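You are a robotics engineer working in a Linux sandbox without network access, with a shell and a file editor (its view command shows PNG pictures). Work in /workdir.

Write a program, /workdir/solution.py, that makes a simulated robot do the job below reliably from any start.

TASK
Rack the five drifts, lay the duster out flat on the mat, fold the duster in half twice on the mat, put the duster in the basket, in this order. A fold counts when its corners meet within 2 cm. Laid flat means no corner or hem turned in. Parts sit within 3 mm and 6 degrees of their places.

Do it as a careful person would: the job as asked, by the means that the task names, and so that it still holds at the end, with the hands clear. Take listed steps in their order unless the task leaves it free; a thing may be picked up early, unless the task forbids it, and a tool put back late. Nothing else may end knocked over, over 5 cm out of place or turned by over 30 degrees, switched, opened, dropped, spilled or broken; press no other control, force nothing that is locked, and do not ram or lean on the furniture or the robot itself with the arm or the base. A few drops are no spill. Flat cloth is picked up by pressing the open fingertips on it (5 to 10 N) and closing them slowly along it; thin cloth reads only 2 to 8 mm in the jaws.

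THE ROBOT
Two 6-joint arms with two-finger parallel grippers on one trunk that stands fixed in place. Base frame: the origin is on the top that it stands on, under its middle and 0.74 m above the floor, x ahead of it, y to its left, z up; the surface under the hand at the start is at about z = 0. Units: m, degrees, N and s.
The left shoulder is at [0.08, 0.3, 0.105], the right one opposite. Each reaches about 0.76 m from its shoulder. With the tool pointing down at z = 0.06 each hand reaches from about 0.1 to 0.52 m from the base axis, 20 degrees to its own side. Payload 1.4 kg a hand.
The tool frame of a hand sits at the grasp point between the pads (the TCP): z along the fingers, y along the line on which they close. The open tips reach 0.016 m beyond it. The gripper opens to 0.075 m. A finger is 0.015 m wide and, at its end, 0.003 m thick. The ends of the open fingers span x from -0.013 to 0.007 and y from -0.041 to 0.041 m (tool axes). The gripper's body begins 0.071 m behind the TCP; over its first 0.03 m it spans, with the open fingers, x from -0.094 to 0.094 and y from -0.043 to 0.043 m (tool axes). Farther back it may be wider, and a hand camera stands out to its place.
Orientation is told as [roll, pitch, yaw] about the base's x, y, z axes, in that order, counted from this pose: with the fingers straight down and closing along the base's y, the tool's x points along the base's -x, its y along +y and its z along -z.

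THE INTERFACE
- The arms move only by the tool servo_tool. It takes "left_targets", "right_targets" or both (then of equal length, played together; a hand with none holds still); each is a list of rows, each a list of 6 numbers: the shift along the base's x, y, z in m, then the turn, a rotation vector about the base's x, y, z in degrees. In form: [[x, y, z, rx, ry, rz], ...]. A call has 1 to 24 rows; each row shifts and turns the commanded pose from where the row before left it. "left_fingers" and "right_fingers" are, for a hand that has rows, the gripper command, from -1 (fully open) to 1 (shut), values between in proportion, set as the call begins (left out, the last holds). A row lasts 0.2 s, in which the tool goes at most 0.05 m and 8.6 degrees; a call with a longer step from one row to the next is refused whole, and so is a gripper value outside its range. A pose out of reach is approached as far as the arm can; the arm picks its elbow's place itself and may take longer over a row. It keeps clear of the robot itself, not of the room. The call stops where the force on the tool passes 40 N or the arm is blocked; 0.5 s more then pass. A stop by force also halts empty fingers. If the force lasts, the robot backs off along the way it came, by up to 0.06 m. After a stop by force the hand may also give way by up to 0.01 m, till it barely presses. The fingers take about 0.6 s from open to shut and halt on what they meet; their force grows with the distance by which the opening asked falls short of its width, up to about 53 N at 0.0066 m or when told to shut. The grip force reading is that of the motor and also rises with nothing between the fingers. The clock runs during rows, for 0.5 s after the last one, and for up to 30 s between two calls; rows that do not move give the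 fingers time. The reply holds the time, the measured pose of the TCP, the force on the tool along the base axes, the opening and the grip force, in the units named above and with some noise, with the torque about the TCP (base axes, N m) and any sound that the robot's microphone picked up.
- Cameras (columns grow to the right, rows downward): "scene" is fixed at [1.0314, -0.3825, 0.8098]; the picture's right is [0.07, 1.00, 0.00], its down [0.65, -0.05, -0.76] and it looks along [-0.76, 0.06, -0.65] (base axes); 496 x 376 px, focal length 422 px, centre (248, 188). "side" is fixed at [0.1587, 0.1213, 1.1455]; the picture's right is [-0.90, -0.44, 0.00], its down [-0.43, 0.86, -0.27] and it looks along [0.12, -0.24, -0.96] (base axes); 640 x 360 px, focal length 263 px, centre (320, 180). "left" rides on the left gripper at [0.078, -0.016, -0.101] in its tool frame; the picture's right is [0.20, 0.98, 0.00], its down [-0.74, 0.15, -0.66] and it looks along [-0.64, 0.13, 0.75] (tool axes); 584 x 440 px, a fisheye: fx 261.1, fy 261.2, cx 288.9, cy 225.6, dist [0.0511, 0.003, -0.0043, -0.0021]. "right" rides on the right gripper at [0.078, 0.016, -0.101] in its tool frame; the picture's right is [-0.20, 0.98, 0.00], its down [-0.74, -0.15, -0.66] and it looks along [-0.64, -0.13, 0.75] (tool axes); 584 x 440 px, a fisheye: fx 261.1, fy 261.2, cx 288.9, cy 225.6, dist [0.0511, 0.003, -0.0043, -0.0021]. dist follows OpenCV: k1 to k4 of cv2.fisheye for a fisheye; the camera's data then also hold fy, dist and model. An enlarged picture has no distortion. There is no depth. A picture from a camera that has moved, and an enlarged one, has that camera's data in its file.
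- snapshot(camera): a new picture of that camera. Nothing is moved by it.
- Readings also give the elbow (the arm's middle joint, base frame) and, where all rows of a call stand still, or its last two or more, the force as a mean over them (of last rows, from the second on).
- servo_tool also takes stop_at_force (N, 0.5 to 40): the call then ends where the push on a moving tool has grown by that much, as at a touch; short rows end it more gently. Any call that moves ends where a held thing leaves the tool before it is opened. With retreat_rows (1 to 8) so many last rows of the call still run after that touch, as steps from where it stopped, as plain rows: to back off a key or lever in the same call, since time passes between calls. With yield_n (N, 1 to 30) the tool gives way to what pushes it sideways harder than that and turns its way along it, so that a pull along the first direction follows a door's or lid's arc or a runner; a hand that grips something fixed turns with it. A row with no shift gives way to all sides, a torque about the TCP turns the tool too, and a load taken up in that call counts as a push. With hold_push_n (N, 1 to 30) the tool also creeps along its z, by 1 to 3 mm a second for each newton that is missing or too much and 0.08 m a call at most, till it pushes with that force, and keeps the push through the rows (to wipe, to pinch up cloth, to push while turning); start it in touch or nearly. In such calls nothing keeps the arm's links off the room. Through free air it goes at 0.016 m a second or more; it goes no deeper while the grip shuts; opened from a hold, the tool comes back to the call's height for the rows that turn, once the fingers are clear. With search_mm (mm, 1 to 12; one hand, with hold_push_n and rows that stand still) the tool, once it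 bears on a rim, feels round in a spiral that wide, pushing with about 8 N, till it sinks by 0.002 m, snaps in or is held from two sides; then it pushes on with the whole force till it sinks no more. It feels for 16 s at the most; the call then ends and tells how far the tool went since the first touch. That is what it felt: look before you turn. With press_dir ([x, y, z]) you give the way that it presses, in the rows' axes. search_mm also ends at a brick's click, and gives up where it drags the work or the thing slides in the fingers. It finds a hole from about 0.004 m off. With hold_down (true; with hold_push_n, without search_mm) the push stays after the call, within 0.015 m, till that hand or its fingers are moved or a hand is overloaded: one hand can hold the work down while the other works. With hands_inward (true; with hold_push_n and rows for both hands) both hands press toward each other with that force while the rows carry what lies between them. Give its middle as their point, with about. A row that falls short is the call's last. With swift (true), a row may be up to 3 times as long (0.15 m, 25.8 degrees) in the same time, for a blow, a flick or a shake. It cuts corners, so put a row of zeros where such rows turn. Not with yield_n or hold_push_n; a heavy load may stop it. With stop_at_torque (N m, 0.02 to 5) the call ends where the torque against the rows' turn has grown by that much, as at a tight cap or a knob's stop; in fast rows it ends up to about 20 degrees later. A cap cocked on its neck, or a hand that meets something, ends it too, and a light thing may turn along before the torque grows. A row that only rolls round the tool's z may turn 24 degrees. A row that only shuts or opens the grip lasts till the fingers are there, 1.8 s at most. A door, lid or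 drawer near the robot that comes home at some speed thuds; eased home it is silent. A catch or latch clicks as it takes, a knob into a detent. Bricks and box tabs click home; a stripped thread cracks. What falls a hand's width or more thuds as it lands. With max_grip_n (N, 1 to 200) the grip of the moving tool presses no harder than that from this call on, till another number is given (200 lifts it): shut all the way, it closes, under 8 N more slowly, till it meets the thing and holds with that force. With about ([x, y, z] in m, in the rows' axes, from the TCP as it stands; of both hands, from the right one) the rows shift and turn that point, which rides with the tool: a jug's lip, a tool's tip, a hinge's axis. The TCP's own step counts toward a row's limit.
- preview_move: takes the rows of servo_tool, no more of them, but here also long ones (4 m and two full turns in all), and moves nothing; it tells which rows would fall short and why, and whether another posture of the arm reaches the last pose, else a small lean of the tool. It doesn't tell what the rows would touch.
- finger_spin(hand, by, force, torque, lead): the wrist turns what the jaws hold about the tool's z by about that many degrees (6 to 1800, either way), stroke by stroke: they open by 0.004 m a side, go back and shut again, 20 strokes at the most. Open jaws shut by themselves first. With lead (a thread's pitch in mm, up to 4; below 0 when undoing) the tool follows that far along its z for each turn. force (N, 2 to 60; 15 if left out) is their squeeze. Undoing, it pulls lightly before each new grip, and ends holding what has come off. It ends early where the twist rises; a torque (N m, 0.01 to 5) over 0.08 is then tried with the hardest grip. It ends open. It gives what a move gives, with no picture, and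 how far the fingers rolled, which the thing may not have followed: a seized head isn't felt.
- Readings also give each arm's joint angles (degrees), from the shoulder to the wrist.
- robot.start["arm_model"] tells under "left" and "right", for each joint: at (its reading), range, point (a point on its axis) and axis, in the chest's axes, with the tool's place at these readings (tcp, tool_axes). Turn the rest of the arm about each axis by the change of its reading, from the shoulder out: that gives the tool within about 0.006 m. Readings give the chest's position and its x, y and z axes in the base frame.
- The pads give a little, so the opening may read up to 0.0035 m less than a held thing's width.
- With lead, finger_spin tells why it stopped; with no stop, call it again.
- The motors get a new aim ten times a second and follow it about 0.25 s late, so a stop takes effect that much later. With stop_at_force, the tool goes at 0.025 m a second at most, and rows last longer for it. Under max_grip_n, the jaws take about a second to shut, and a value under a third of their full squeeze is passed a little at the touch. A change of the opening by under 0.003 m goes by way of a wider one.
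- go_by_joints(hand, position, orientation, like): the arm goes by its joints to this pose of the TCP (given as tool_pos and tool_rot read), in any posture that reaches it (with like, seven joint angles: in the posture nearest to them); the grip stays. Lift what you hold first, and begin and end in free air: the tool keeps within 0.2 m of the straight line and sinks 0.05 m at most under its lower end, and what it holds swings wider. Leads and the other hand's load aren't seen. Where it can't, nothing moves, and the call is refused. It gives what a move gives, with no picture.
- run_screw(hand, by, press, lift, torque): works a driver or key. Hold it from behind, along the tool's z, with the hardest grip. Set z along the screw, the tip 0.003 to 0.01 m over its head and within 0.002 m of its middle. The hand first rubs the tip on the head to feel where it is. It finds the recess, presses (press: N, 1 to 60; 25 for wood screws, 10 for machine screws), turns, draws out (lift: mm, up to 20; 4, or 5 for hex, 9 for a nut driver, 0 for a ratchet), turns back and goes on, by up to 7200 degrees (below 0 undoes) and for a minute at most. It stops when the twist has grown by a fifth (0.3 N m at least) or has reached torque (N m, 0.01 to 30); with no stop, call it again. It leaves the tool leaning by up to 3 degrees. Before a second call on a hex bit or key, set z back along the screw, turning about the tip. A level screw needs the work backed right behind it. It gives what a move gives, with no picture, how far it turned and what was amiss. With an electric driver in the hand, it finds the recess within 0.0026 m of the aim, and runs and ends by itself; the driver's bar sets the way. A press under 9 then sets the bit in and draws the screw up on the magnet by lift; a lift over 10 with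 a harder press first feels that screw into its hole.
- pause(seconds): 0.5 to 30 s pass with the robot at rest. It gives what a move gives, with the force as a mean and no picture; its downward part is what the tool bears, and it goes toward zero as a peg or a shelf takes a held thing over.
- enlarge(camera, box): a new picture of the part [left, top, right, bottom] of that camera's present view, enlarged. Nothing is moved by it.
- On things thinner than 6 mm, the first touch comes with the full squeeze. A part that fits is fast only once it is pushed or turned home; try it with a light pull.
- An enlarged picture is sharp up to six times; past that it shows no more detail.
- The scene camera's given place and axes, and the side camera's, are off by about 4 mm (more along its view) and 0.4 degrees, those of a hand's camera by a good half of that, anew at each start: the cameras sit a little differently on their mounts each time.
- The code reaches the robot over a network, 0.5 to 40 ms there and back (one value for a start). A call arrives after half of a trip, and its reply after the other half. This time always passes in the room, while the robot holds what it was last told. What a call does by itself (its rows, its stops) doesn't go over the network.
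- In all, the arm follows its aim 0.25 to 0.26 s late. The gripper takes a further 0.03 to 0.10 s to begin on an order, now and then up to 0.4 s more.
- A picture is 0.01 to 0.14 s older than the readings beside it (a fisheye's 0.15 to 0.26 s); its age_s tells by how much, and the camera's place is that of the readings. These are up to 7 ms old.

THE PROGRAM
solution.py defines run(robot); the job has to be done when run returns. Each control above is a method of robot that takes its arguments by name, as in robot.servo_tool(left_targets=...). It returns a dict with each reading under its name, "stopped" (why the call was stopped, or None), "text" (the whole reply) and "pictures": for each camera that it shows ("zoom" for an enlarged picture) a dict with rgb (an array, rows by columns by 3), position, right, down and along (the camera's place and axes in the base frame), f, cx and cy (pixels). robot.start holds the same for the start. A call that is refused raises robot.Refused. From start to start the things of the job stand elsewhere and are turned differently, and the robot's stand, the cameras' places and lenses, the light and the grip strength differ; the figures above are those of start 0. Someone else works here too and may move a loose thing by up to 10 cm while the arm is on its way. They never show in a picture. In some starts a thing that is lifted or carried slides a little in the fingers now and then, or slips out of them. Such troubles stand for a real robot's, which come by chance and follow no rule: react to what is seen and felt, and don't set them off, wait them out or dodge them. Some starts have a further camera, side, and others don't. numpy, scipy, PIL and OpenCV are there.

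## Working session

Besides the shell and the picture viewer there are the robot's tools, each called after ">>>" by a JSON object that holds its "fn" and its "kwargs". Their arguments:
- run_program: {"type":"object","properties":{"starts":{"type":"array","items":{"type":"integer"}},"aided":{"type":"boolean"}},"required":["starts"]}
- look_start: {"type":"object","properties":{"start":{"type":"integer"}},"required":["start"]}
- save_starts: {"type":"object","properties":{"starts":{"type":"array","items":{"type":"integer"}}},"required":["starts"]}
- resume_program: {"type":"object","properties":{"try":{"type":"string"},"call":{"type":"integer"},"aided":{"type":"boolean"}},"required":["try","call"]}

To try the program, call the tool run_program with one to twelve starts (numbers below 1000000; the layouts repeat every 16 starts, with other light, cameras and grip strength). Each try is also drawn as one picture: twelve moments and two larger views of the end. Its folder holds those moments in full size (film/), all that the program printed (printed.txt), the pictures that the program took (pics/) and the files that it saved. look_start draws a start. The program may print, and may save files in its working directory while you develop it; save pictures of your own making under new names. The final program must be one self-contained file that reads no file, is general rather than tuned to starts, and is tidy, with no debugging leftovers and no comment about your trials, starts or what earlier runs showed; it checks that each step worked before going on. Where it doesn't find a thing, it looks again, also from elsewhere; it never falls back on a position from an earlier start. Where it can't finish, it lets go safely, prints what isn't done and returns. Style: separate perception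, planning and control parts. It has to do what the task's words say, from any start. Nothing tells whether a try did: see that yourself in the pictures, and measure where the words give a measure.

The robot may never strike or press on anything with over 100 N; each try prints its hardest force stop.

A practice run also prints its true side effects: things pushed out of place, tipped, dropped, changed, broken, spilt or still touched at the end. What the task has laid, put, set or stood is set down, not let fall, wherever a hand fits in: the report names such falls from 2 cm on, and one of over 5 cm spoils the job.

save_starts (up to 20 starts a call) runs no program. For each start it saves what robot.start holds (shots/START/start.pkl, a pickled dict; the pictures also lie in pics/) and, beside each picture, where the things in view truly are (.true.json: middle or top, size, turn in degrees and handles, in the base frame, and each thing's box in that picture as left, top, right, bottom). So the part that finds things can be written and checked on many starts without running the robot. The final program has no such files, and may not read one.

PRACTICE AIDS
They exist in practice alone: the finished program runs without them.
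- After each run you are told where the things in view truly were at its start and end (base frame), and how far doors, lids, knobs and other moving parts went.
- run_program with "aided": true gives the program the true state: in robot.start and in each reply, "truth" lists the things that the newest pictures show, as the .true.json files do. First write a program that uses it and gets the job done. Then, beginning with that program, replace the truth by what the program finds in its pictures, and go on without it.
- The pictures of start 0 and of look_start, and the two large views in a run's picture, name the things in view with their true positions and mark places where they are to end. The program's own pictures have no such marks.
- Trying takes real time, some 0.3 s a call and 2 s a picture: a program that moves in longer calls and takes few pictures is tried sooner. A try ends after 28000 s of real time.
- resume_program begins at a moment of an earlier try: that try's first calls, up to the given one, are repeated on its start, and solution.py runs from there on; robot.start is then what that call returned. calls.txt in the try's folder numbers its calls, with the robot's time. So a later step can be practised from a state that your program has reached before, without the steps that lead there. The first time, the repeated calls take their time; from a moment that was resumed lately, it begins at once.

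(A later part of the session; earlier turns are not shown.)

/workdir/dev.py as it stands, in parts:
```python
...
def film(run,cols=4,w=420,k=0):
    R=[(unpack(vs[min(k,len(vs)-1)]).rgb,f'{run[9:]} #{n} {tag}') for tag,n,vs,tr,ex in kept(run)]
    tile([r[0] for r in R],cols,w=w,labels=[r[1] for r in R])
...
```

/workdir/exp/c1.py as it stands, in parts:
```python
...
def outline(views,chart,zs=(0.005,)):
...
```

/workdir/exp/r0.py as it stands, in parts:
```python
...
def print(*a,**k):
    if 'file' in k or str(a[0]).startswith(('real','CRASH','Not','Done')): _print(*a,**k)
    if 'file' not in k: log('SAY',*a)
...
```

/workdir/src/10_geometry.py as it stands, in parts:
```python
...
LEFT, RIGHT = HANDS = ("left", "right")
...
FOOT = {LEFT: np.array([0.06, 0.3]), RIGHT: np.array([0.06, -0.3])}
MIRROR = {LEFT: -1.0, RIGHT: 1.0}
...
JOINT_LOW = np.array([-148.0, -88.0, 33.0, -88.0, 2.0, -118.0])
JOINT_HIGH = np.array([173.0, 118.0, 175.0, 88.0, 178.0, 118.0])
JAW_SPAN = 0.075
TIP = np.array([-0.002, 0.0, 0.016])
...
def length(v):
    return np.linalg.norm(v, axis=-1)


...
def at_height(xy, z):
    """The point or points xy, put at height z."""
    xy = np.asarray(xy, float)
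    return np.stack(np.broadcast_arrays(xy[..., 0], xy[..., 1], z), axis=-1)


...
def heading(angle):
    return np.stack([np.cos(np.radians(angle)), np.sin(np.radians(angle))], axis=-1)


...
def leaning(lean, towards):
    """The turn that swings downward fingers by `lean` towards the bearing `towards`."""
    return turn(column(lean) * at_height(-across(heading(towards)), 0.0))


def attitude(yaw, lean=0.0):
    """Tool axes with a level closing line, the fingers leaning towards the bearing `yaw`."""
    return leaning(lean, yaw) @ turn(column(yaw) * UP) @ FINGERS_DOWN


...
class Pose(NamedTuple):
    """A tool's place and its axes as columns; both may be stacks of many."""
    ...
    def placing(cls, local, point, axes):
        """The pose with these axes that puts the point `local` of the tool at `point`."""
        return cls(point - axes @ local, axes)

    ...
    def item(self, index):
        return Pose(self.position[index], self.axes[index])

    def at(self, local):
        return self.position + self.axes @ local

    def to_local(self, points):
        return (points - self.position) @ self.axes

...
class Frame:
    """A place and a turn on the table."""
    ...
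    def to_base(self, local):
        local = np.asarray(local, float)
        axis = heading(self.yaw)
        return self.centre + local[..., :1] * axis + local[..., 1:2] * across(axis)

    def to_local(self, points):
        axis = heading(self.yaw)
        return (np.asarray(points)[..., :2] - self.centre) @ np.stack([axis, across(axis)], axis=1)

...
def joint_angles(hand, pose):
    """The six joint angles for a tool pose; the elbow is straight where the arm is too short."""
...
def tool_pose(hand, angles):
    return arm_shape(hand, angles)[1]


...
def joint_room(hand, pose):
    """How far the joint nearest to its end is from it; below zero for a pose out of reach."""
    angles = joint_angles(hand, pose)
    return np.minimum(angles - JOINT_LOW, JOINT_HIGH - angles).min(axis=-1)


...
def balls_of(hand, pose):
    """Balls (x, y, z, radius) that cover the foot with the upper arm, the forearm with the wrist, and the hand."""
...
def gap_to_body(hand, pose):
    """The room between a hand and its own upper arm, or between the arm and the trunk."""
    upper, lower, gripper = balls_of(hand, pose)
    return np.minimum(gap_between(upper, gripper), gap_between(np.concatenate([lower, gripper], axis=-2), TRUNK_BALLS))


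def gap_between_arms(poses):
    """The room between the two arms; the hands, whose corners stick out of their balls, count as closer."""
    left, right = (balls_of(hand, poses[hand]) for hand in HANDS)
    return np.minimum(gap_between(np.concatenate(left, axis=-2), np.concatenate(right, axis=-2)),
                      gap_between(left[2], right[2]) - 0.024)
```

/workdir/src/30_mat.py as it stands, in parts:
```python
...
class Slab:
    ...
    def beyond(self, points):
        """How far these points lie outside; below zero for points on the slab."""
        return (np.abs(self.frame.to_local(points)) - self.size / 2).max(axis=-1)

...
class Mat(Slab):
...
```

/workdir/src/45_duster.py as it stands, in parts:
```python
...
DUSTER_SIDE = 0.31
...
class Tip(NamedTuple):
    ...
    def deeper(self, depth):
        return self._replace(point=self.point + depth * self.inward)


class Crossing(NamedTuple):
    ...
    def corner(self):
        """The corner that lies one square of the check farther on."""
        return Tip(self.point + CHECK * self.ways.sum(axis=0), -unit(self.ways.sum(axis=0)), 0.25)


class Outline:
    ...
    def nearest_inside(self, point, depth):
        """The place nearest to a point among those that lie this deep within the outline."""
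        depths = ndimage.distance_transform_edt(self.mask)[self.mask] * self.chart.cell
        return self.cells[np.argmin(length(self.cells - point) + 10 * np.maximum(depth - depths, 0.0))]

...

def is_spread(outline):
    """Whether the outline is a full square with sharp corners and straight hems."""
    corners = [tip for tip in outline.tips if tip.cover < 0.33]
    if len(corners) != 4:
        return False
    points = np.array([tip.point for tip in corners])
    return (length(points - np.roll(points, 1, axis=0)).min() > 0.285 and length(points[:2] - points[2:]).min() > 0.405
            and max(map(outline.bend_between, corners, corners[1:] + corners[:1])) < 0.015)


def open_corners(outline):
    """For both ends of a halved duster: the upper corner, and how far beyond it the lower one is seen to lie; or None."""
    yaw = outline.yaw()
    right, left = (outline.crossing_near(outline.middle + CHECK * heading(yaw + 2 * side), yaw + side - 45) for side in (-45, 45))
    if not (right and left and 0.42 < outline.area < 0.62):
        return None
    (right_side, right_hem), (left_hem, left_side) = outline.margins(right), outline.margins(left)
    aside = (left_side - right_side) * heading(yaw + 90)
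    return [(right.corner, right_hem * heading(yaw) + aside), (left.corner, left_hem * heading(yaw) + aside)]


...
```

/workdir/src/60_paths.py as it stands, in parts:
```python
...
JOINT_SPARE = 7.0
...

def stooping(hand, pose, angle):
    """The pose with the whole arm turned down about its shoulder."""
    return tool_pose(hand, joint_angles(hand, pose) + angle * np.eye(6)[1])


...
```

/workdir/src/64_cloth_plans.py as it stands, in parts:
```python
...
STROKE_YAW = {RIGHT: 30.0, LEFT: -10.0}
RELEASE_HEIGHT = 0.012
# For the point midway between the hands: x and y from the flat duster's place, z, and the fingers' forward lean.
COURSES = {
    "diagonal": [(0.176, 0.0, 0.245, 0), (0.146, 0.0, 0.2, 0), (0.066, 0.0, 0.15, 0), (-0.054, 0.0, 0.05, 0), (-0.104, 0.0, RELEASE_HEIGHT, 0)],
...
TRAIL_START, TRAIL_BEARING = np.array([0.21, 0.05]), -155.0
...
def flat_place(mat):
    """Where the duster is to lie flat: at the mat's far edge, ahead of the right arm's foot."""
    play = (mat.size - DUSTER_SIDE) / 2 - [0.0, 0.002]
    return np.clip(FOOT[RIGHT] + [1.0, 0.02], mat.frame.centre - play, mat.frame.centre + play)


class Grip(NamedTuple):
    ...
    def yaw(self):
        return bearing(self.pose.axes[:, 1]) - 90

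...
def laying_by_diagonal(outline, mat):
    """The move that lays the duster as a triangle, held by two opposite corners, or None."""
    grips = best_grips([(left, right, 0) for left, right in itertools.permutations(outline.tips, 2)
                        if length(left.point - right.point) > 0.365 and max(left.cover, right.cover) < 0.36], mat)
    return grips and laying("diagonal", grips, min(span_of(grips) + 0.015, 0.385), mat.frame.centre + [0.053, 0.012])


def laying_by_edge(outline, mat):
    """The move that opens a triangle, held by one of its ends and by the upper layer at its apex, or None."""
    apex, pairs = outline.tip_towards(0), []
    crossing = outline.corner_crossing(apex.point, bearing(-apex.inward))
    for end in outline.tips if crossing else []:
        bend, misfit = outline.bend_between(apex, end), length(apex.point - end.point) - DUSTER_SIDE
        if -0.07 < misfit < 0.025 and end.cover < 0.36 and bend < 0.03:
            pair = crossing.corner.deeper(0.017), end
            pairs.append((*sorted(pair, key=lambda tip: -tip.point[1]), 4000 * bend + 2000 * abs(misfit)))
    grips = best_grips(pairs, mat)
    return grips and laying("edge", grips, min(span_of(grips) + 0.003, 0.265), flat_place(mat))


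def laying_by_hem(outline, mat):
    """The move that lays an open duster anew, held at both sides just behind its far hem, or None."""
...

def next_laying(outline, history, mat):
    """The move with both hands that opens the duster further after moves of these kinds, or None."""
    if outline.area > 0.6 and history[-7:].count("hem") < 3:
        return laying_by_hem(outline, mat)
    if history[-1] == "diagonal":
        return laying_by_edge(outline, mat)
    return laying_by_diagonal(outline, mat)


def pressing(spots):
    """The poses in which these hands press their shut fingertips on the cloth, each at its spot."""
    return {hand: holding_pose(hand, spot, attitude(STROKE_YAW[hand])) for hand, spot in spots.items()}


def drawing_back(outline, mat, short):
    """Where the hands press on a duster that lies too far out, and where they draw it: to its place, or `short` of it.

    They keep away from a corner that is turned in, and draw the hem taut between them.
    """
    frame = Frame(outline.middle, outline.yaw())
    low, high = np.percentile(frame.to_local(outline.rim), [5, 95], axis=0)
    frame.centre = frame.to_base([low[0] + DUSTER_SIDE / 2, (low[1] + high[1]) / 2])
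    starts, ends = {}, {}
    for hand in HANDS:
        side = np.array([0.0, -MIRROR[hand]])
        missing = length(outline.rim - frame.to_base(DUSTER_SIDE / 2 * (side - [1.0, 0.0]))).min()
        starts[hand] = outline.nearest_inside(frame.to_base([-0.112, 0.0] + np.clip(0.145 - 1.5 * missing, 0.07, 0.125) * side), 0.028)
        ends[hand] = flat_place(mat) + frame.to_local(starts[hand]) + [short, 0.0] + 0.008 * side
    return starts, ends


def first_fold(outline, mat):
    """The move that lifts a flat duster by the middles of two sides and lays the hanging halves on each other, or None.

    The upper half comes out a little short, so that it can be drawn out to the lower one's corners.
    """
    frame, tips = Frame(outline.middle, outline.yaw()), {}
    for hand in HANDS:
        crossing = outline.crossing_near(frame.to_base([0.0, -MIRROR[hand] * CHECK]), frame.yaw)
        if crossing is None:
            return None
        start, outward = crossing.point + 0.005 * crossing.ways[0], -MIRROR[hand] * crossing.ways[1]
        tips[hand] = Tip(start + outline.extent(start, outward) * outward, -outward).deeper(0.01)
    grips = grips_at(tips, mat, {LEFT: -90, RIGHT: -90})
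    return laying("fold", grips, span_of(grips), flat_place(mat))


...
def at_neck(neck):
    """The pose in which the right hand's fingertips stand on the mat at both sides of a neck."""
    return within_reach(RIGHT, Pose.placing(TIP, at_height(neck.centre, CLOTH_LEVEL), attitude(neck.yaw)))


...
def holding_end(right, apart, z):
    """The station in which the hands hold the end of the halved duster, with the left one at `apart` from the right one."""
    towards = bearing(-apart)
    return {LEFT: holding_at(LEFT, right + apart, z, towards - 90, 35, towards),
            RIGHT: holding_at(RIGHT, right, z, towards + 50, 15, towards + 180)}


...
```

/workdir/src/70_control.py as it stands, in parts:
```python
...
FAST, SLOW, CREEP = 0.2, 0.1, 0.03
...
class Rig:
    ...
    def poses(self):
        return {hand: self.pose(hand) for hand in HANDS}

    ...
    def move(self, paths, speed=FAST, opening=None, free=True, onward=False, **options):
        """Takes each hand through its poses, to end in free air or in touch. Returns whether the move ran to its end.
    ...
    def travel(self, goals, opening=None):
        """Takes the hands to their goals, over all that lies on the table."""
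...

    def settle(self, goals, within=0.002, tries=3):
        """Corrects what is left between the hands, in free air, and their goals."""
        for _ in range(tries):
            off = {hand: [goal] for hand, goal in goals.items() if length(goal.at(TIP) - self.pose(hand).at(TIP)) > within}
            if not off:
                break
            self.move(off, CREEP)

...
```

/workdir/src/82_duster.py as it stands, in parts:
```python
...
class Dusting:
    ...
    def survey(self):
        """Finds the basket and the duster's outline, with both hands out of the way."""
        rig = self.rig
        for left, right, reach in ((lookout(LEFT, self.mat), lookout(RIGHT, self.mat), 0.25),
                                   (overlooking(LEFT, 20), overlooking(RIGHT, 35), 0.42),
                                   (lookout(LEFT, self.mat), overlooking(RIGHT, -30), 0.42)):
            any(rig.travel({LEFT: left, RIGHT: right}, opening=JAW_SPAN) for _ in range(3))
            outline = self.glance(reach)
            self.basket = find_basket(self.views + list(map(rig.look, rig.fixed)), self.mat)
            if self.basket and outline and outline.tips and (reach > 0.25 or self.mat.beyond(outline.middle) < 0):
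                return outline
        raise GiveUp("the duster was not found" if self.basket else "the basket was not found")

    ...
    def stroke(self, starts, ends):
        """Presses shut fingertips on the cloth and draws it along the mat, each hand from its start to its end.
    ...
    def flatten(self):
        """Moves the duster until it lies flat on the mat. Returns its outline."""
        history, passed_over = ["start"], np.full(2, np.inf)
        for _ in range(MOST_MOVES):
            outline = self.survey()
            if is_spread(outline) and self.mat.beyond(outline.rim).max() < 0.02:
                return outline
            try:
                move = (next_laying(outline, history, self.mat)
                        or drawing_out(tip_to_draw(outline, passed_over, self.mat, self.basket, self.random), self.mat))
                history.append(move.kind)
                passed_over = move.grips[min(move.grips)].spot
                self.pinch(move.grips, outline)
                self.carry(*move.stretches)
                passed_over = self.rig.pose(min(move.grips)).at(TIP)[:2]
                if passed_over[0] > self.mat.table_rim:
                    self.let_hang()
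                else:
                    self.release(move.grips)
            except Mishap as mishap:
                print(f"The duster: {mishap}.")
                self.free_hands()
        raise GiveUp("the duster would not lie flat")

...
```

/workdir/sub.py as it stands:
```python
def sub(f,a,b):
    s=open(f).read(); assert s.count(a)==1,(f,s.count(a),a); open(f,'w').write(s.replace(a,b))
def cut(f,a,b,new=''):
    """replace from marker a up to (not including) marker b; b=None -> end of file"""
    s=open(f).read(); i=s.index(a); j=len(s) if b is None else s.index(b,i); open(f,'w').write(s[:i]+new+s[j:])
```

View /workdir/my/m.png

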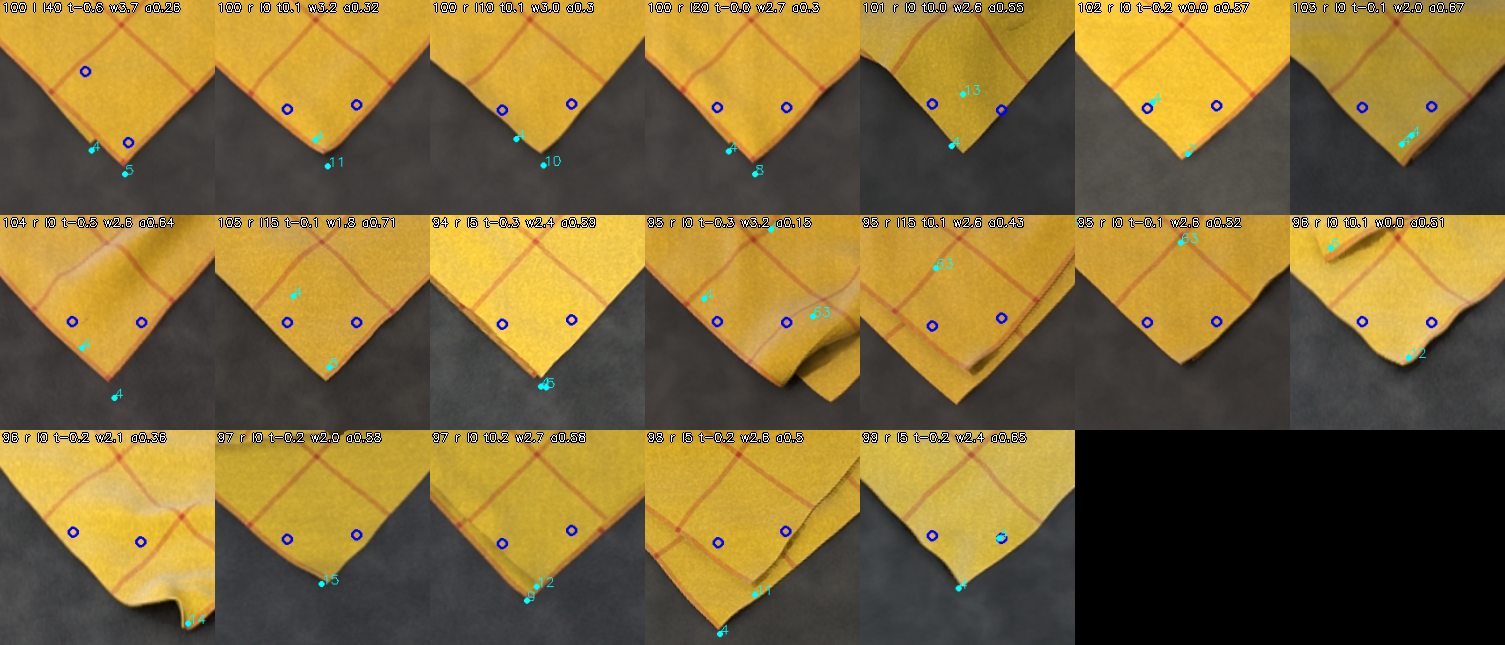

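```bash
cd /workdir && sed -n 52,64p runs/045_start94/log.txt | cut -c1-330; for s in 101 96 95; do grep -B4 -m1 "way was blocked" runs/045_start$s/log.txt | cut -c1-250; done; ls runs/045_start94; sed -n 230,240p runs/045_start94/calls.txt | cut -c1-200
```

```text
[274s #223]   drag True {'left': ([230.1, -186.6, 9.2], [2.9, 1.6, 3.1], [66.0, 49.0, 57.0, 58.0, 92.0, 55.0], [2.0, 0.0, -1.0, 5.0, -3.0, 1.0]), 'right': ([224.6, -379.6, 5.2], [6.0, 0.5, 7.6], [-21.0, -16.0, 141.0, 47.0, 83.0, -53.0], [-1.0, -1.0, 2.0, 11.0, 1.0, -0.0])}
[276s #224]   drag True {'left': ([204.8, -184.1, 6.7], [1.3, 6.2, 3.9], [68.0, 53.0, 50.0, 67.0, 89.0, 58.0], [2.0, 3.0, -4.0, 8.0, -3.0, 1.0]), 'right': ([194.2, -379.4, 6.2], [2.1, 0.5, 5.2], [-24.0, -10.0, 138.0, 56.0, 84.0, -55.0], [-1.0, 0.0, 1.0, 11.0, 2.0, -0.0])}
[278s #225]   drag True {'left': ([195.9, -184.1, 5.7], [2.7, 5.1, 6.0], [69.0, 55.0, 46.0, 71.0, 91.0, 59.0], [2.0, 3.0, -5.0, 10.0, -2.0, 1.0]), 'right': ([173.1, -373.6, 8.3], [5.3, 1.6, 8.3], [-31.0, -3.0, 134.0, 64.0, 79.0, -63.0], [-1.0, -0.0, -0.0, 9.0, 2.0, -1.0])}
[279s #226]   drag True {'left': ([192.0, -184.2, 5.6], [5.7, 2.5, 8.5], [70.0, 56.0, 46.0, 71.0, 91.0, 59.0], [2.0, 3.0, -5.0, 11.0, -4.0, 1.0]), 'right': ([145.5, -357.6, 14.2], [-0.4, 1.3, 1.2], [-35.0, 0.0, 135.0, 71.0, 76.0, -68.0], [-1.0, -0.0, -0.0, 5.0, 1.0, -1.0])}
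[281s #227]   drag True {'left': ([186.2, -182.3, 6.7], [7.1, -3.3, 7.9], [70.0, 55.0, 47.0, 71.0, 91.0, 59.0], [2.0, 1.0, -3.0, 11.0, -5.0, 1.0]), 'right': ([137.7, -354.7, 12.0], [1.0, 1.6, 7.6], [-26.0, 12.0, 131.0, 74.0, 82.0, -59.0], [0.0, -3.0, -2.0, 1.0, 4.0, -0.0])}
[284s #228]   drag True {'left': ([179.6, -179.9, 6.8], [7.3, -5.2, 9.9], [71.0, 54.0, 48.0, 71.0, 90.0, 60.0], [2.0, 1.0, -1.0, 12.0, -5.0, 0.0]), 'right': ([136.0, -355.6, 11.1], [4.5, 0.6, 8.5], [-40.0, 9.0, 132.0, 75.0, 74.0, -75.0], [-1.0, -4.0, -0.0, -1.0, 2.0, -3.0])}
[286s #229]   drag True {'left': ([162.0, -170.8, 7.6], [7.2, -7.1, 7.3], [71.0, 52.0, 52.0, 71.0, 88.0, 60.0], [2.0, -0.0, -1.0, 8.0, -3.0, 0.0]), 'right': ([136.1, -355.9, 10.0], [5.0, 0.1, 8.4], [-27.0, 6.0, 134.0, 71.0, 82.0, -61.0], [-0.0, -4.0, -0.0, -2.0, 5.0, -1.0])}
[293s #232] STROKED {'left': ([292.7, -170.1], [-119.5, -10.8], [-9.5, 10.1]), 'right': ([273.2, -368.1], [-123.0, -10.5], [-14.2, 22.5])}
[294s #233]   STOPPED: stopped in row 3 (right hand): the arm was blocked (arm near the robot's body); the commanded pose is now the measured one
[294s #237] STATE TRUE [[0.243, -0.12, 0.004], [0.489, -0.189, -0.02], [0.445, -0.447, 0.001], [0.134, -0.381, 0.004]] 0.84 0.031
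[294s #237]   area 0.84 [283.5, 320.9]  open 0.84 [([126.2, -384.6], 0.28), ([436.7, -449.1], 0.27), ([459.2, -167.1], 0.29), ([232.7, -125.1], 0.23)]
[294s #239] SAY The duster: the way was blocked.
[294s #243] STATE TRUE [[0.243, -0.12, 0.004], [0.489, -0.189, -0.02], [0.445, -0.447, 0.001], [0.134, -0.381, 0.004]] 0.84 0.031
[337s #257]   drag True {'left': ([182.5, -189.8, 8.3], [6.2, -1.8, 7.1], [71.0, 55.0, 46.0, 70.0, 87.0, 62.0], [2.0, 2.0, -0.0, 10.0, -4.0, -1.0]), 'right': ([133.0, -365.0, 9.1], [6.5, 1.2, 7.7], [-32.0, 8.0, 133.0, 73.0, 86.0, -64.0], [-0.0, -1.0,
[341s #259] STROKED {'left': ([330.8, -197.0], [-138.6, -3.6], [-5.1, 6.0]), 'right': ([282.8, -374.0], [-122.4, -7.3], [-32.3, 16.2])}
[341s #263] STATE TRUE [[0.18, -0.151, 0.011], [0.409, -0.122, 0.004], [0.454, -0.424, 0.011], [0.149, -0.409, 0.004]] 0.77 0.032
[341s #263]   area 0.77 [304.5, 304.5]  open 0.77 [([153.8, -401.0], 0.27), ([225.8, -405.5], 0.39), ([276.8, -408.5], 0.21), ([456.8, -413.0], 0.26), ([458.3, -359.0], 0.44), ([413.3, -114.5], 0.29), ([183.8, -156.5], 0.29), ([164.3, -216.5], 0.4)]
[341s #265] SAY The duster: the way was blocked.
[366s #269]   drag True {'left': ([179.1, -220.9, 6.4], [3.0, 1.5, 5.8], [74.0, 44.0, 68.0, 47.0, 88.0, 66.0], [2.0, 2.0, -4.0, 16.0, -3.0, -2.0]), 'right': ([147.5, -359.1, 8.8], [0.6, 1.0, 7.8], [-34.0, -3.0, 138.0, 69.0, 80.0, -68.0], [-1.0, -4.0,
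[371s #271] STROKED {'left': ([311.4, -226.3], [-132.6, 15.1], [1.8, -5.7]), 'right': ([315.9, -388.3], [-146.0, 15.2], [-30.9, 20.4])}
[371s #275] STATE TRUE [[0.463, -0.206, 0.002], [0.162, -0.226, 0.004], [0.124, -0.365, 0.012], [0.422, -0.457, 0.01]] 0.72 0.035
[371s #275]   area 0.73 [280.9, 315.4]  open 0.72 [([137.4, -367.3], 0.3), ([429.9, -461.8], 0.3), ([467.4, -184.3], 0.3), ([176.4, -233.8], 0.32)]
[378s #278] SAY The duster: the way was blocked.
[737s #538]   area 0.92 [313.9, 323.0] 01:87 02:97 03:76 open 0.2 [([120.7, -388.1], 0.28), ([429.7, -455.6], 0.27), ([467.2, -146.6], 0.27), ([164.2, -122.6], 0.31)]
[739s #541]   txt: right hand out of reach, approached as far as the arm can: row 2 (row 2: joint 4 at its end (1 is at the shoulder); short by 0.012 m and 7.0 degrees) [69.3, 37.1, 0.0, 54.8, 77.4, 82.8, 64.6] [-23.9, -4.9, 0.0, 117.3, 87.1, 80.1, -
[740s #542]   txt: right hand out of reach, approached as far as the arm can: row 1 (row 1: joint 4 at its end (1 is at the shoulder); short by 0.006 m and 4.0 degrees) [69.3, 37.1, 0.0, 54.8, 77.4, 82.8, 64.6] [-24.2, -1.1, 0.0, 117.0, 87.2, 80.0, -
[741s #543]   txt: right hand out of reach, approached as far as the arm can: row 1 (row 1: joint 4 at its end (1 is at the shoulder); short by 0.005 m and 4.0 degrees) [69.3, 37.1, 0.0, 54.8, 77.4, 82.8, 64.6] [-25.0, 2.4, 0.0, 116.9, 87.2, 79.7, -6
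[741s #543] SAY The duster: the way was blocked.
calls.txt
film
film.png
log.txt
pics
printed.txt
solution.py
views.pkl
230 289.1 s servo_tool
231 291.4 s servo_tool
232 293.0 s servo_tool
233 294.3 s servo_tool
234 294.7 s enlarge
235 294.7 s enlarge
236 294.8 s snapshot
237 294.9 s snapshot
238 295.3 s snapshot
239 295.4 s snapshot
240 296.6 s enlarge
```

```bash
cd /workdir && cat sub.py && grep -n "awkwardness" -A14 src/62_drift_plans.py | head -40 && grep -n "def overlooking" -A6 src/*.py && grep -n "def search_for" -A22 src/*.py && grep -n "class Basket" -A50 src/30_mat.py
```

```text
def sub(f,a,b):
    s=open(f).read(); assert s.count(a)==1,(f,s.count(a),a); open(f,'w').write(s.replace(a,b))
def cut(f,a,b,new=''):
    """replace from marker a up to (not including) marker b; b=None -> end of file"""
    s=open(f).read(); i=s.index(a); j=len(s) if b is None else s.index(b,i); open(f,'w').write(s[:i]+new+s[j:])
30:def awkwardness(hand, poses, opening, balls):
31-    """Zero where the hand can come down to these poses with room to spare."""
32-    cost = 30 * hardship(hand, poses) + 10 * hardship(hand, poses.moved(0.04 * UP))
33-    easy = cost < cost.min() + 400
34-    lacking = 1000 * np.maximum(WANTED_CLEARANCE - clearance(hand, poses.item(easy), opening, balls), 0.0)
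35-    cost[easy] += 3 * lacking + lacking ** 2
36-    return np.where(easy, cost, np.inf)
37-
38-
39-def sideways(hand, poses):
40-    """How far the jaws are turned from the way that the arm points."""
41-    return np.abs(wrap(bearing(poses.axes[..., 1]) - 90 - arm_bearing(hand, poses.position)))
42-
43-
44-def slant(held):
--
65:        cost = (awkwardness(hand, options, 2 * drift.radius + WIDE_MARGIN, balls) + 0.2 * sideways(hand, options)
66-                + np.abs(lean) + 60 * further_moves)
67-        grasps.append((cost.min(), options.item(cost.argmin()), way))
68-    return min(grasps, key=lambda grasp: grasp[0])
69-
70-
71-def best_of(hand, options, held, balls):
72:    cost = awkwardness(hand, options, 2 * held.radius + NARROW_MARGIN, balls) + 0.2 * sideways(hand, options)
73-    return options.item(cost.argmin())
74-
75-
76-def standing_pose(hand, held, foot, balls):
77-    """The best pose that stands a drift, given in tool axes, with its foot at this point."""
78-    axes = attitude(np.arange(0, 360, 5), np.full(72, np.clip(slant(held), -49, 49)))
79-    return best_of(hand, Pose.placing(held.foot, foot, axes), held, balls)
80-
81-
82-def plumbed(pose, held, foot):
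83-    """The pose nearest to this one that has the held drift exactly upright, with its foot at this point."""
84-    return Pose.placing(held.foot, foot, bringing(pose.axes @ held.axis, UP) @ pose.axes)
85-
86-
src/62_drift_plans.py:98:def overlooking(hand, towards):
src/62_drift_plans.py-99-    """A pose from which the hand's camera overlooks the table at this bearing from the arm's foot."""
src/62_drift_plans.py-100-    return within_reach(hand, Pose(at_height(FOOT[hand] + 0.33 * heading(towards), 0.2), attitude(towards, 20.0)))
src/62_drift_plans.py-101-
src/62_drift_plans.py-102-
src/62_drift_plans.py-103-def clamped(loose):
src/62_drift_plans.py-104-    """A drift, given in tool axes, as it sits once the jaws have shut on it."""
src/80_racking.py:22:def search_for(rig, kind, middle, reach, bearings):
src/80_racking.py-23-    """Finds a slab within `reach` of a place, moving the right arm to look from elsewhere; ties the rig to it."""
src/80_racking.py-24-    rig.tie_to(None)
src/80_racking.py-25-    chart = Chart.around(middle, reach, np.clip(kind.size.max() / 80, 0.003, 0.005))
src/80_racking.py-26-    for towards in bearings:
src/80_racking.py-27-        rig.travel({RIGHT: overlooking(RIGHT, towards)}, opening=JAW_SPAN)
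src/80_racking.py-28-        for camera in [*rig.fixed, RIGHT]:
src/80_racking.py-29-            view = rig.look(camera) if camera in HANDS else rig.look_closer(camera, at_height(middle, 0.0), reach)
src/80_racking.py-30-            slab = find_slab(kind, view, chart)
src/80_racking.py-31-            if slab:
src/80_racking.py-32-                rig.tie_to(slab)
src/80_racking.py-33-                return slab
src/80_racking.py-34-    raise GiveUp(f"the {kind.__name__.lower()} was not found")
src/80_racking.py-35-
src/80_racking.py-36-
src/80_racking.py-37-class Racking:
src/80_racking.py-38-    """Puts each drift in the tube of its width, with the right hand."""
src/80_racking.py-39-
src/80_racking.py-40-    def __init__(self, rig, rack):
src/80_racking.py-41-        self.rig, self.rack = rig, rack
src/80_racking.py-42-        self.drifts = {}
src/80_racking.py-43-        self.held = None
src/80_racking.py-44-
77:class Basket(Slab):
78-    size, top = np.array([0.23, 0.23]), 0.04
79-    has_colour = staticmethod(is_white)
80-
81-
82-class Rack(Slab):
83-    """A wooden plate with a tube for each drift."""
84-    size, top, period = np.array([0.136, 0.156]), 0.0078, 360
85-    has_colour = staticmethod(is_wood)
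86-    SOCKETS = np.array([[0.012, -0.048], [0.012, 0.0], [0.012, 0.048], [-0.04, -0.028], [-0.04, 0.028]])
87-    BORES = DRIFT_WIDTHS / 2 + 0.0003
88-    BORE_TOP, LIP, WALL = 0.024, 0.026, 0.005
89-
90-    def __init__(self, frame):
91-        super().__init__(frame)
92-        self.filled = np.zeros(len(self.SOCKETS), bool)
93-
94-    def socket(self, index):
95-        return self.frame.to_base(self.SOCKETS[index])
96-
97-    def edge_marks(self, view, search):
98-        marks = super().edge_marks(view, search)
99-        if search > FINE_SEARCH or self.filled.all():
100-            return marks
101-        return tuple(map(np.concatenate, zip(marks, self.bore_marks(view))))
102-
103-    def bore_marks(self, view):
104-        """Marks like those of the edge, where the dark bores of the empty tubes meet their bright lips."""
105-        empty = np.repeat(np.flatnonzero(~self.filled), 20)
106-        normals = heading(18.0 * np.arange(len(empty)))
107-        points = at_height(self.socket(empty) + column(self.BORES[empty]) * normals, self.BORE_TOP)
108-        offsets, outward = np.arange(-0.004, 0.004, 0.0002), at_height(normals, 0.0)
109-        rgb, shown = view.look_up(points[:, None] + column(offsets) * outward[:, None])
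110-        rise = ndimage.gaussian_filter1d(np.log(rgb[..., 0] + 5.0), 2.5, axis=1, order=1)
111-        offset, strength = peak_offsets(rise * is_wood(rgb), offsets)
112-        sight = view.position - points
113-        good = (strength > 0.03) & shown.all(axis=1) & (dot(sight, outward) < 0.8 * sight[:, 2])
114-        return view.project(points + column(offset) * outward)[good], points[good], normals[good]
115-
116-
117-def rectangle_rim(frame, size, count=24):
118-    """Points along a rectangle's sides, and the outward normals there."""
119-    corners = frame.corners(size)
120-    sides = np.roll(corners, -1, axis=0) - corners
121-    share = column(np.linspace(0.04, 0.96, count))
122-    return (corners[:, None] + share * sides[:, None]).reshape(-1, 2), np.repeat(-across(unit(sides)), count, axis=0)
123-
124-
125-def edge_gaps(origin, rays, points, normals):
126-    """How far outside the edges through `points` these rays pass."""
127-    return dot(meet_level(origin, rays, points[:, 2:]) - points[:, :2], normals)
```

```bash
cd /workdir && python3 - <<'F'
from sub import *
P='src/64_cloth_plans.py'; D='src/82_duster.py'
sub(P,"crossing.corner.deeper(0.017), end","crossing.corner.deeper(0.032), end")
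cut(P,"def next_laying","def pressing",'''def since(history, *kinds):
    """The moves that came after the last one of these kinds."""
    return list(itertools.takewhile(lambda kind: kind not in kinds, reversed(history)))


def next_laying(outline, history, mat):
    """The move with both hands that opens the duster further after moves of these kinds, or None."""
    if outline.area > 0.6 and since(history, "tip", "diagonal").count("hem") < 3:
        return laying_by_hem(outline, mat)
    if history[-1] == "diagonal":
        return laying_by_edge(outline, mat)
    return laying_by_diagonal(outline, mat)


def is_to_be_drawn_back(outline, history, mat):
    """Whether the duster hangs over the table's rim, or lies open but not yet on the mat."""
    strokes = len(since(history, "edge", "hem"))
    if outline.area < 0.45 or strokes > 2 or mat.beyond(outline.rim).max() < 0.016:
        return False
    return strokes == 0 or outline.area > 0.95 or outline.rim[:, 0].min() > mat.table_rim - DUSTER_SIDE + 0.015


''')
cut(P,"def drawing_back","def first_fold",'''def drawing_back(outline, mat):
    """Where the hands press on a duster that lies too far out, and where they draw it, which it follows with some lag.

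    They keep away from a corner that is turned in and from the right arm's foot, and draw the hem taut between them.
    """
    frame = Frame(outline.middle, outline.yaw())
    low, high = np.percentile(frame.to_local(outline.rim), [5, 95], axis=0)
    frame.centre = frame.to_base([low[0] + DUSTER_SIDE / 2, (low[1] + high[1]) / 2])
    starts, ends = {}, {}
    for hand in HANDS:
        side = np.array([0.0, -MIRROR[hand]])
        missing = length(outline.rim - frame.to_base(DUSTER_SIDE / 2 * (side - [1.0, 0.0]))).min()
        starts[hand] = outline.nearest_inside(frame.to_base([-0.112, 0.0] + np.clip(0.145 - 1.5 * missing, 0.07, 0.125) * side), 0.028)
        ends[hand] = flat_place(mat) + frame.to_local(starts[hand]) + 0.008 * side
    ahead, aside = ends[RIGHT] - FOOT[RIGHT]
    short = max(np.sqrt(max(FOOT_SPARE ** 2 - aside ** 2, 0.0)) - ahead, -0.012)
    return starts, {hand: end + [short, 0.0] for hand, end in ends.items()}


''')
sub(P,"RELEASE_HEIGHT = 0.012\n","RELEASE_HEIGHT = 0.012\nFOOT_SPARE = 0.145\n")
sub(D,'''            if is_spread(outline) and self.mat.beyond(outline.rim).max() < 0.02:
                return outline
            try:
''','''            try:
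                if is_to_be_drawn_back(outline, history, self.mat):
                    history.append("back")
                    self.stroke(*drawing_back(outline, self.mat))
                    continue
                if is_spread(outline) and self.mat.beyond(outline.rim).max() < 0.03:
                    return outline
''')
sub(D,"            any(rig.travel({LEFT: left, RIGHT: right}, opening=JAW_SPAN) for _ in range(3))\n","            rig.withdraw({LEFT: left, RIGHT: right})\n")
sub('src/70_control.py','    def settle(self','''    def withdraw(self, goals):
        """Takes the open hands to their goals; arms that are hemmed in first make room."""
        for _ in range(4):
            if self.travel(goals, JAW_SPAN):
                return
            for hand in goals:
                self.move({hand: [roomier(hand, self.poses())]}, SLOW)

    def settle(self''')
sub('src/60_paths.py','def stooping','''def roomier(hand, poses):
    """A pose, a short turn of the joints away and no lower, in which the arm has more room."""
    angles = joint_angles(hand, poses[hand]) + np.random.default_rng(0).uniform(-12, 12, (300, 6))
    options = tool_pose(hand, np.clip(angles, JOINT_LOW + JOINT_SPARE, JOINT_HIGH - JOINT_SPARE))
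    room = np.minimum(gap_to_body(hand, options), gap_between_arms({**poses, hand: options}))
    return options.item(np.argmax(room + 3 * np.minimum(options.at(TIP)[:, 2] - poses[hand].at(TIP)[2] - 0.01, 0.0)))


def stooping''')
cut('src/45_duster.py','def is_spread','def open_corners','''def is_spread(outline):
    """Whether the outline is a full square with sharp corners and straight hems."""
    corners = [tip for tip in outline.tips if tip.cover < 0.335]
    if len(corners) != 4 or outline.area < 0.995:
        return False
    points = np.array([tip.point for tip in corners])
    return (length(points - np.roll(points, 1, axis=0)).min() > 0.285 and length(points[:2] - points[2:]).min() > 0.405
            and max(map(outline.bend_between, corners, corners[1:] + corners[:1])) < 0.022)


''')
F
cat > /tmp/a.py <<'F'
from dev import *
mat=Mat(Frame(np.array([0.22,-0.3]),0.0))
S=np.array([0.265,-0.125]);C=np.array([0.42,-0.125])
neck=Frame(C-0.03*heading(45),45.0); R=at_neck(neck)
for yaw in(-45,-60,-90):
  for lean,to in((25,-45),(35,-45),(35,-20),(35,0),(45,-20)):
    L=Pose.placing(TIP,at_height(S+0.022*heading(-45),0.01),leaning(lean,to)@attitude(yaw))
    print(yaw,lean,to,round(float(gap_between_arms({LEFT:L,RIGHT:R})),3),joint_angles(LEFT,L).round(),balls_of(LEFT,L)[2][0])
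F
python3 - < /tmp/a.py
```

```text
-45 25 -45 -0.03 [65. 37. 79. 40. 98. 18.] [ 0.1822 -0.0422  0.0908  0.042 ]
-45 35 -45 -0.01 [ 66.  30.  95.  22. 102.  18.] [ 0.1737 -0.0337  0.0654  0.042 ]
-45 35 -20 -0.016 [ 71.  38.  81.  38. 117.  21.] [ 0.1585 -0.0548  0.0703  0.042 ]
-45 35 0 -0.032 [ 73.  51.  58.  60. 123.  25.] [ 0.1516 -0.0755  0.0808  0.042 ]
-45 45 -20 0.003 [ 74.  34.  92.  24. 125.  20.] [ 0.1507 -0.0519  0.0444  0.042 ]
-60 25 -45 -0.034 [66. 38. 78. 41. 99.  4.] [ 0.201  -0.0273  0.0921  0.042 ]
-60 35 -45 -0.013 [ 68.  30.  94.  23. 103.   4.] [ 0.1924 -0.0187  0.0672  0.042 ]
-60 35 -20 -0.023 [ 73.  39.  79.  39. 117.   7.] [ 0.1754 -0.0393  0.0777  0.042 ]
-60 35 0 -0.033 [ 74.  53.  56.  61. 124.  11.] [ 0.1672 -0.0609  0.0917  0.042 ]
-60 45 -20 -0.002 [ 75.  35.  90.  25. 126.   6.] [ 0.1662 -0.036   0.0535  0.042 ]
-90 25 -45 -0.031 [ 69.  38.  79.  40. 100. -23.] [ 0.2454 -0.0134  0.1021  0.042 ]
-90 35 -45 -0.01 [ 71.  31.  95.  22. 104. -24.] [ 0.2353 -0.0033  0.0808  0.042 ]
-90 35 -20 -0.008 [ 75.  41.  79.  38. 118. -21.] [ 0.2148 -0.0246  0.1001  0.042 ]
-90 35 0 -0.007 [ 76.  54.  56.  61. 124. -16.] [ 0.2048 -0.0486  0.1181  0.042 ]
-90 45 -20 0.012 [ 78.  38.  90.  25. 127. -22.] [ 0.2015 -0.0198  0.0811  0.042 ]
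```

```bash
cd /workdir && cat > /tmp/a.py <<'F'
from dev import *
mat=Mat(Frame(np.array([0.22,-0.3]),0.0))
S=np.array([0.275,-0.125]);C=np.array([0.43,-0.125])
for ll in (20,30):
  L=Pose.placing(TIP,at_height(S+0.028*heading(-45),0.005),attitude(-45,ll))
  for lean in (15,25,35,45):
    out=[]
    for to in range(90,271,30):
        best=max((float(gap_between_arms({LEFT:L,RIGHT:R})),y,float(joint_room(RIGHT,R))) for y in (25,45,65,85) for R in [Pose.placing(TIP,at_height(C-0.03*heading(45),0.022),leaning(lean,to)@attitude(y))])
        out.append(f'{to}: {1000*best[0]:.0f} y{best[1]} j{best[2]:.0f}')
    print(ll,lean,' | '.join(out))
for span in (0.107,0.119):
    st=holding_end(flat_place(mat)+TRAIL_START,span*heading(115),0.3); print(gap_between_arms(st),[joint_angles(h,st[h]).round() for h in HANDS])
F
python3 - < /tmp/a.py; cut -c1-200 runs/034_start65/log.txt | grep -v -e " press " | sed -n 8,40p; python3 - <<'F'
from dev import *
film('034_start65',cols=5,w=340)
F
```

```text
20 15 90: -27 y45 j30 | 120: -15 y45 j18 | 150: -6 y45 j7 | 180: -6 y65 j1 | 210: -4 y65 j-1 | 240: -12 y65 j3 | 270: -25 y85 j14
20 25 90: -26 y45 j34 | 120: -4 y45 j14 | 150: 13 y45 j-5 | 180: 1 y85 j-15 | 210: -20 y85 j-19 | 240: -21 y65 j-13 | 270: -37 y65 j4
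20 35 90: -20 y45 j38 | 120: 7 y45 j9 | 150: 17 y65 j-19 | 180: -28 y85 j-35 | 210: -36 y65 j-35 | 240: -48 y25 j-31 | 270: -39 y65 j-6
20 45 90: -8 y25 j40 | 120: 20 y45 j1 | 150: -9 y25 j-34 | 180: -35 y25 j-39 | 210: -40 y85 j-42 | 240: -43 y25 j-38 | 270: -42 y85 j-15
30 15 90: -12 y45 j30 | 120: 2 y45 j18 | 150: 11 y45 j7 | 180: 6 y45 j-1 | 210: 4 y65 j-1 | 240: -1 y65 j3 | 270: -11 y65 j12
30 25 90: -8 y45 j34 | 120: 13 y45 j14 | 150: 27 y45 j-5 | 180: 14 y85 j-15 | 210: 8 y85 j-19 | 240: 2 y85 j-10 | 270: -11 y85 j6
30 35 90: 0 y45 j38 | 120: 26 y45 j9 | 150: 27 y85 j-16 | 180: -19 y25 j-33 | 210: -39 y25 j-34 | 240: -38 y65 j-32 | 270: -15 y85 j-4
30 45 90: 12 y25 j40 | 120: 40 y45 j1 | 150: 6 y25 j-34 | 180: -21 y25 j-39 | 210: -47 y25 j-40 | 240: -41 y85 j-38 | 270: -39 y85 j-15
0.04788584749739954 [array([  50.,   27.,   51.,   51.,   82., -102.]), array([-1., 16., 53., 70., 69., 16.])]
0.057952883012201965 [array([  50.,   23.,   56.,   49.,   82., -103.]), array([-1., 16., 53., 70., 69., 16.])]
[592s #44] STATE TRUE [[0.386, -0.11, 0.006], [0.407, -0.114, 0.006], [0.399, -0.427, 0.009], [0.402, -0.41, 0.004]] 0.5 0.037
[592s #44]   area 0.52 [166.6, 316.5] 01:21 23:18 open 0.5
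[592s #44] GATHER [378.1, -114.0]
[606s #51]   shut {'right': (0.0035, 11.9)}
[607s #56] STATE TRUE [[0.384, -0.169, 0.071], [0.38, -0.175, 0.092], [0.418, -0.406, 0.009], [0.402, -0.41, 0.004]] 0.41 0.092
[607s #56]   area 0.41 [163.4, 275.2] 01:22 23:17 open 0.41
[617s #62] STATE TRUE [[0.248, -0.357, 0.142], [0.239, -0.353, 0.163], [0.402, -0.245, 0.004], [0.388, -0.23, 0.01]] 0.34 0.163
[617s #62]   area 0.31 [164.1, 206.7] 01:23 23:21 open 0.34
[630s #66] GATHER [364.6, -229.3]
[647s #77]   shut {'right': (0.004, 16.4)}
[648s #82] STATE TRUE [[0.346, -0.23, 0.09], [0.339, -0.226, 0.104], [0.344, -0.231, 0.064], [0.329, -0.224, 0.069]] 0.18 0.115
[648s #82]   area 0.17 [141.1, 146.7] 01:16 02:26 03:28 12:41 13:36 23:17 open 0.18
[658s #90] STATE TRUE [[0.395, -0.244, 0.026], [0.394, -0.247, 0.033], [0.379, -0.26, 0.004], [0.371, -0.245, 0.011]] 0.23 0.049
[658s #90]   area 0.23 [146.3, 170.8] 01:8 02:32 03:28 12:35 13:32 23:18 open 0.23
[658s #92] PHASE stow 01:8 02:32 03:28 12:35 13:32 23:18 open 0.23
[664s #94] GATHER [345.6, -229.3]
[676s #103]   shut {'right': (0.0055, 52.9)}
[677s #108] STATE TRUE [[0.337, -0.235, 0.082], [0.34, -0.236, 0.105], [0.334, -0.237, 0.073], [0.318, -0.23, 0.089]] 0.15 0.116
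[677s #108]   area 0.13 [121.9, 138.9] 01:23 02:10 03:21 12:33 13:28 23:24 open 0.15
[703s #119] STATE TRUE [[0.162, 0.191, 0.013], [0.155, 0.194, 0.029], [0.17, 0.198, 0.005], [0.181, 0.183, 0.02]] 0.22 0.051
[703s #119]   area 0.17 [141.1, 173.9] 01:18 02:13 03:22 12:29 13:30 23:24 open 0.22
[710s #127] STATE TRUE [[0.162, 0.191, 0.013], [0.155, 0.194, 0.029], [0.17, 0.198, 0.005], [0.181, 0.183, 0.02]] 0.22 0.051
[710s #127]   area 0.22 [149.9, 176.1] 01:18 02:13 03:22 12:29 13:30 23:24 open 0.22
[710s #129] SAY Not it does not lie folded in the basket
[710s #129] SAY real 307 cpu 16
```

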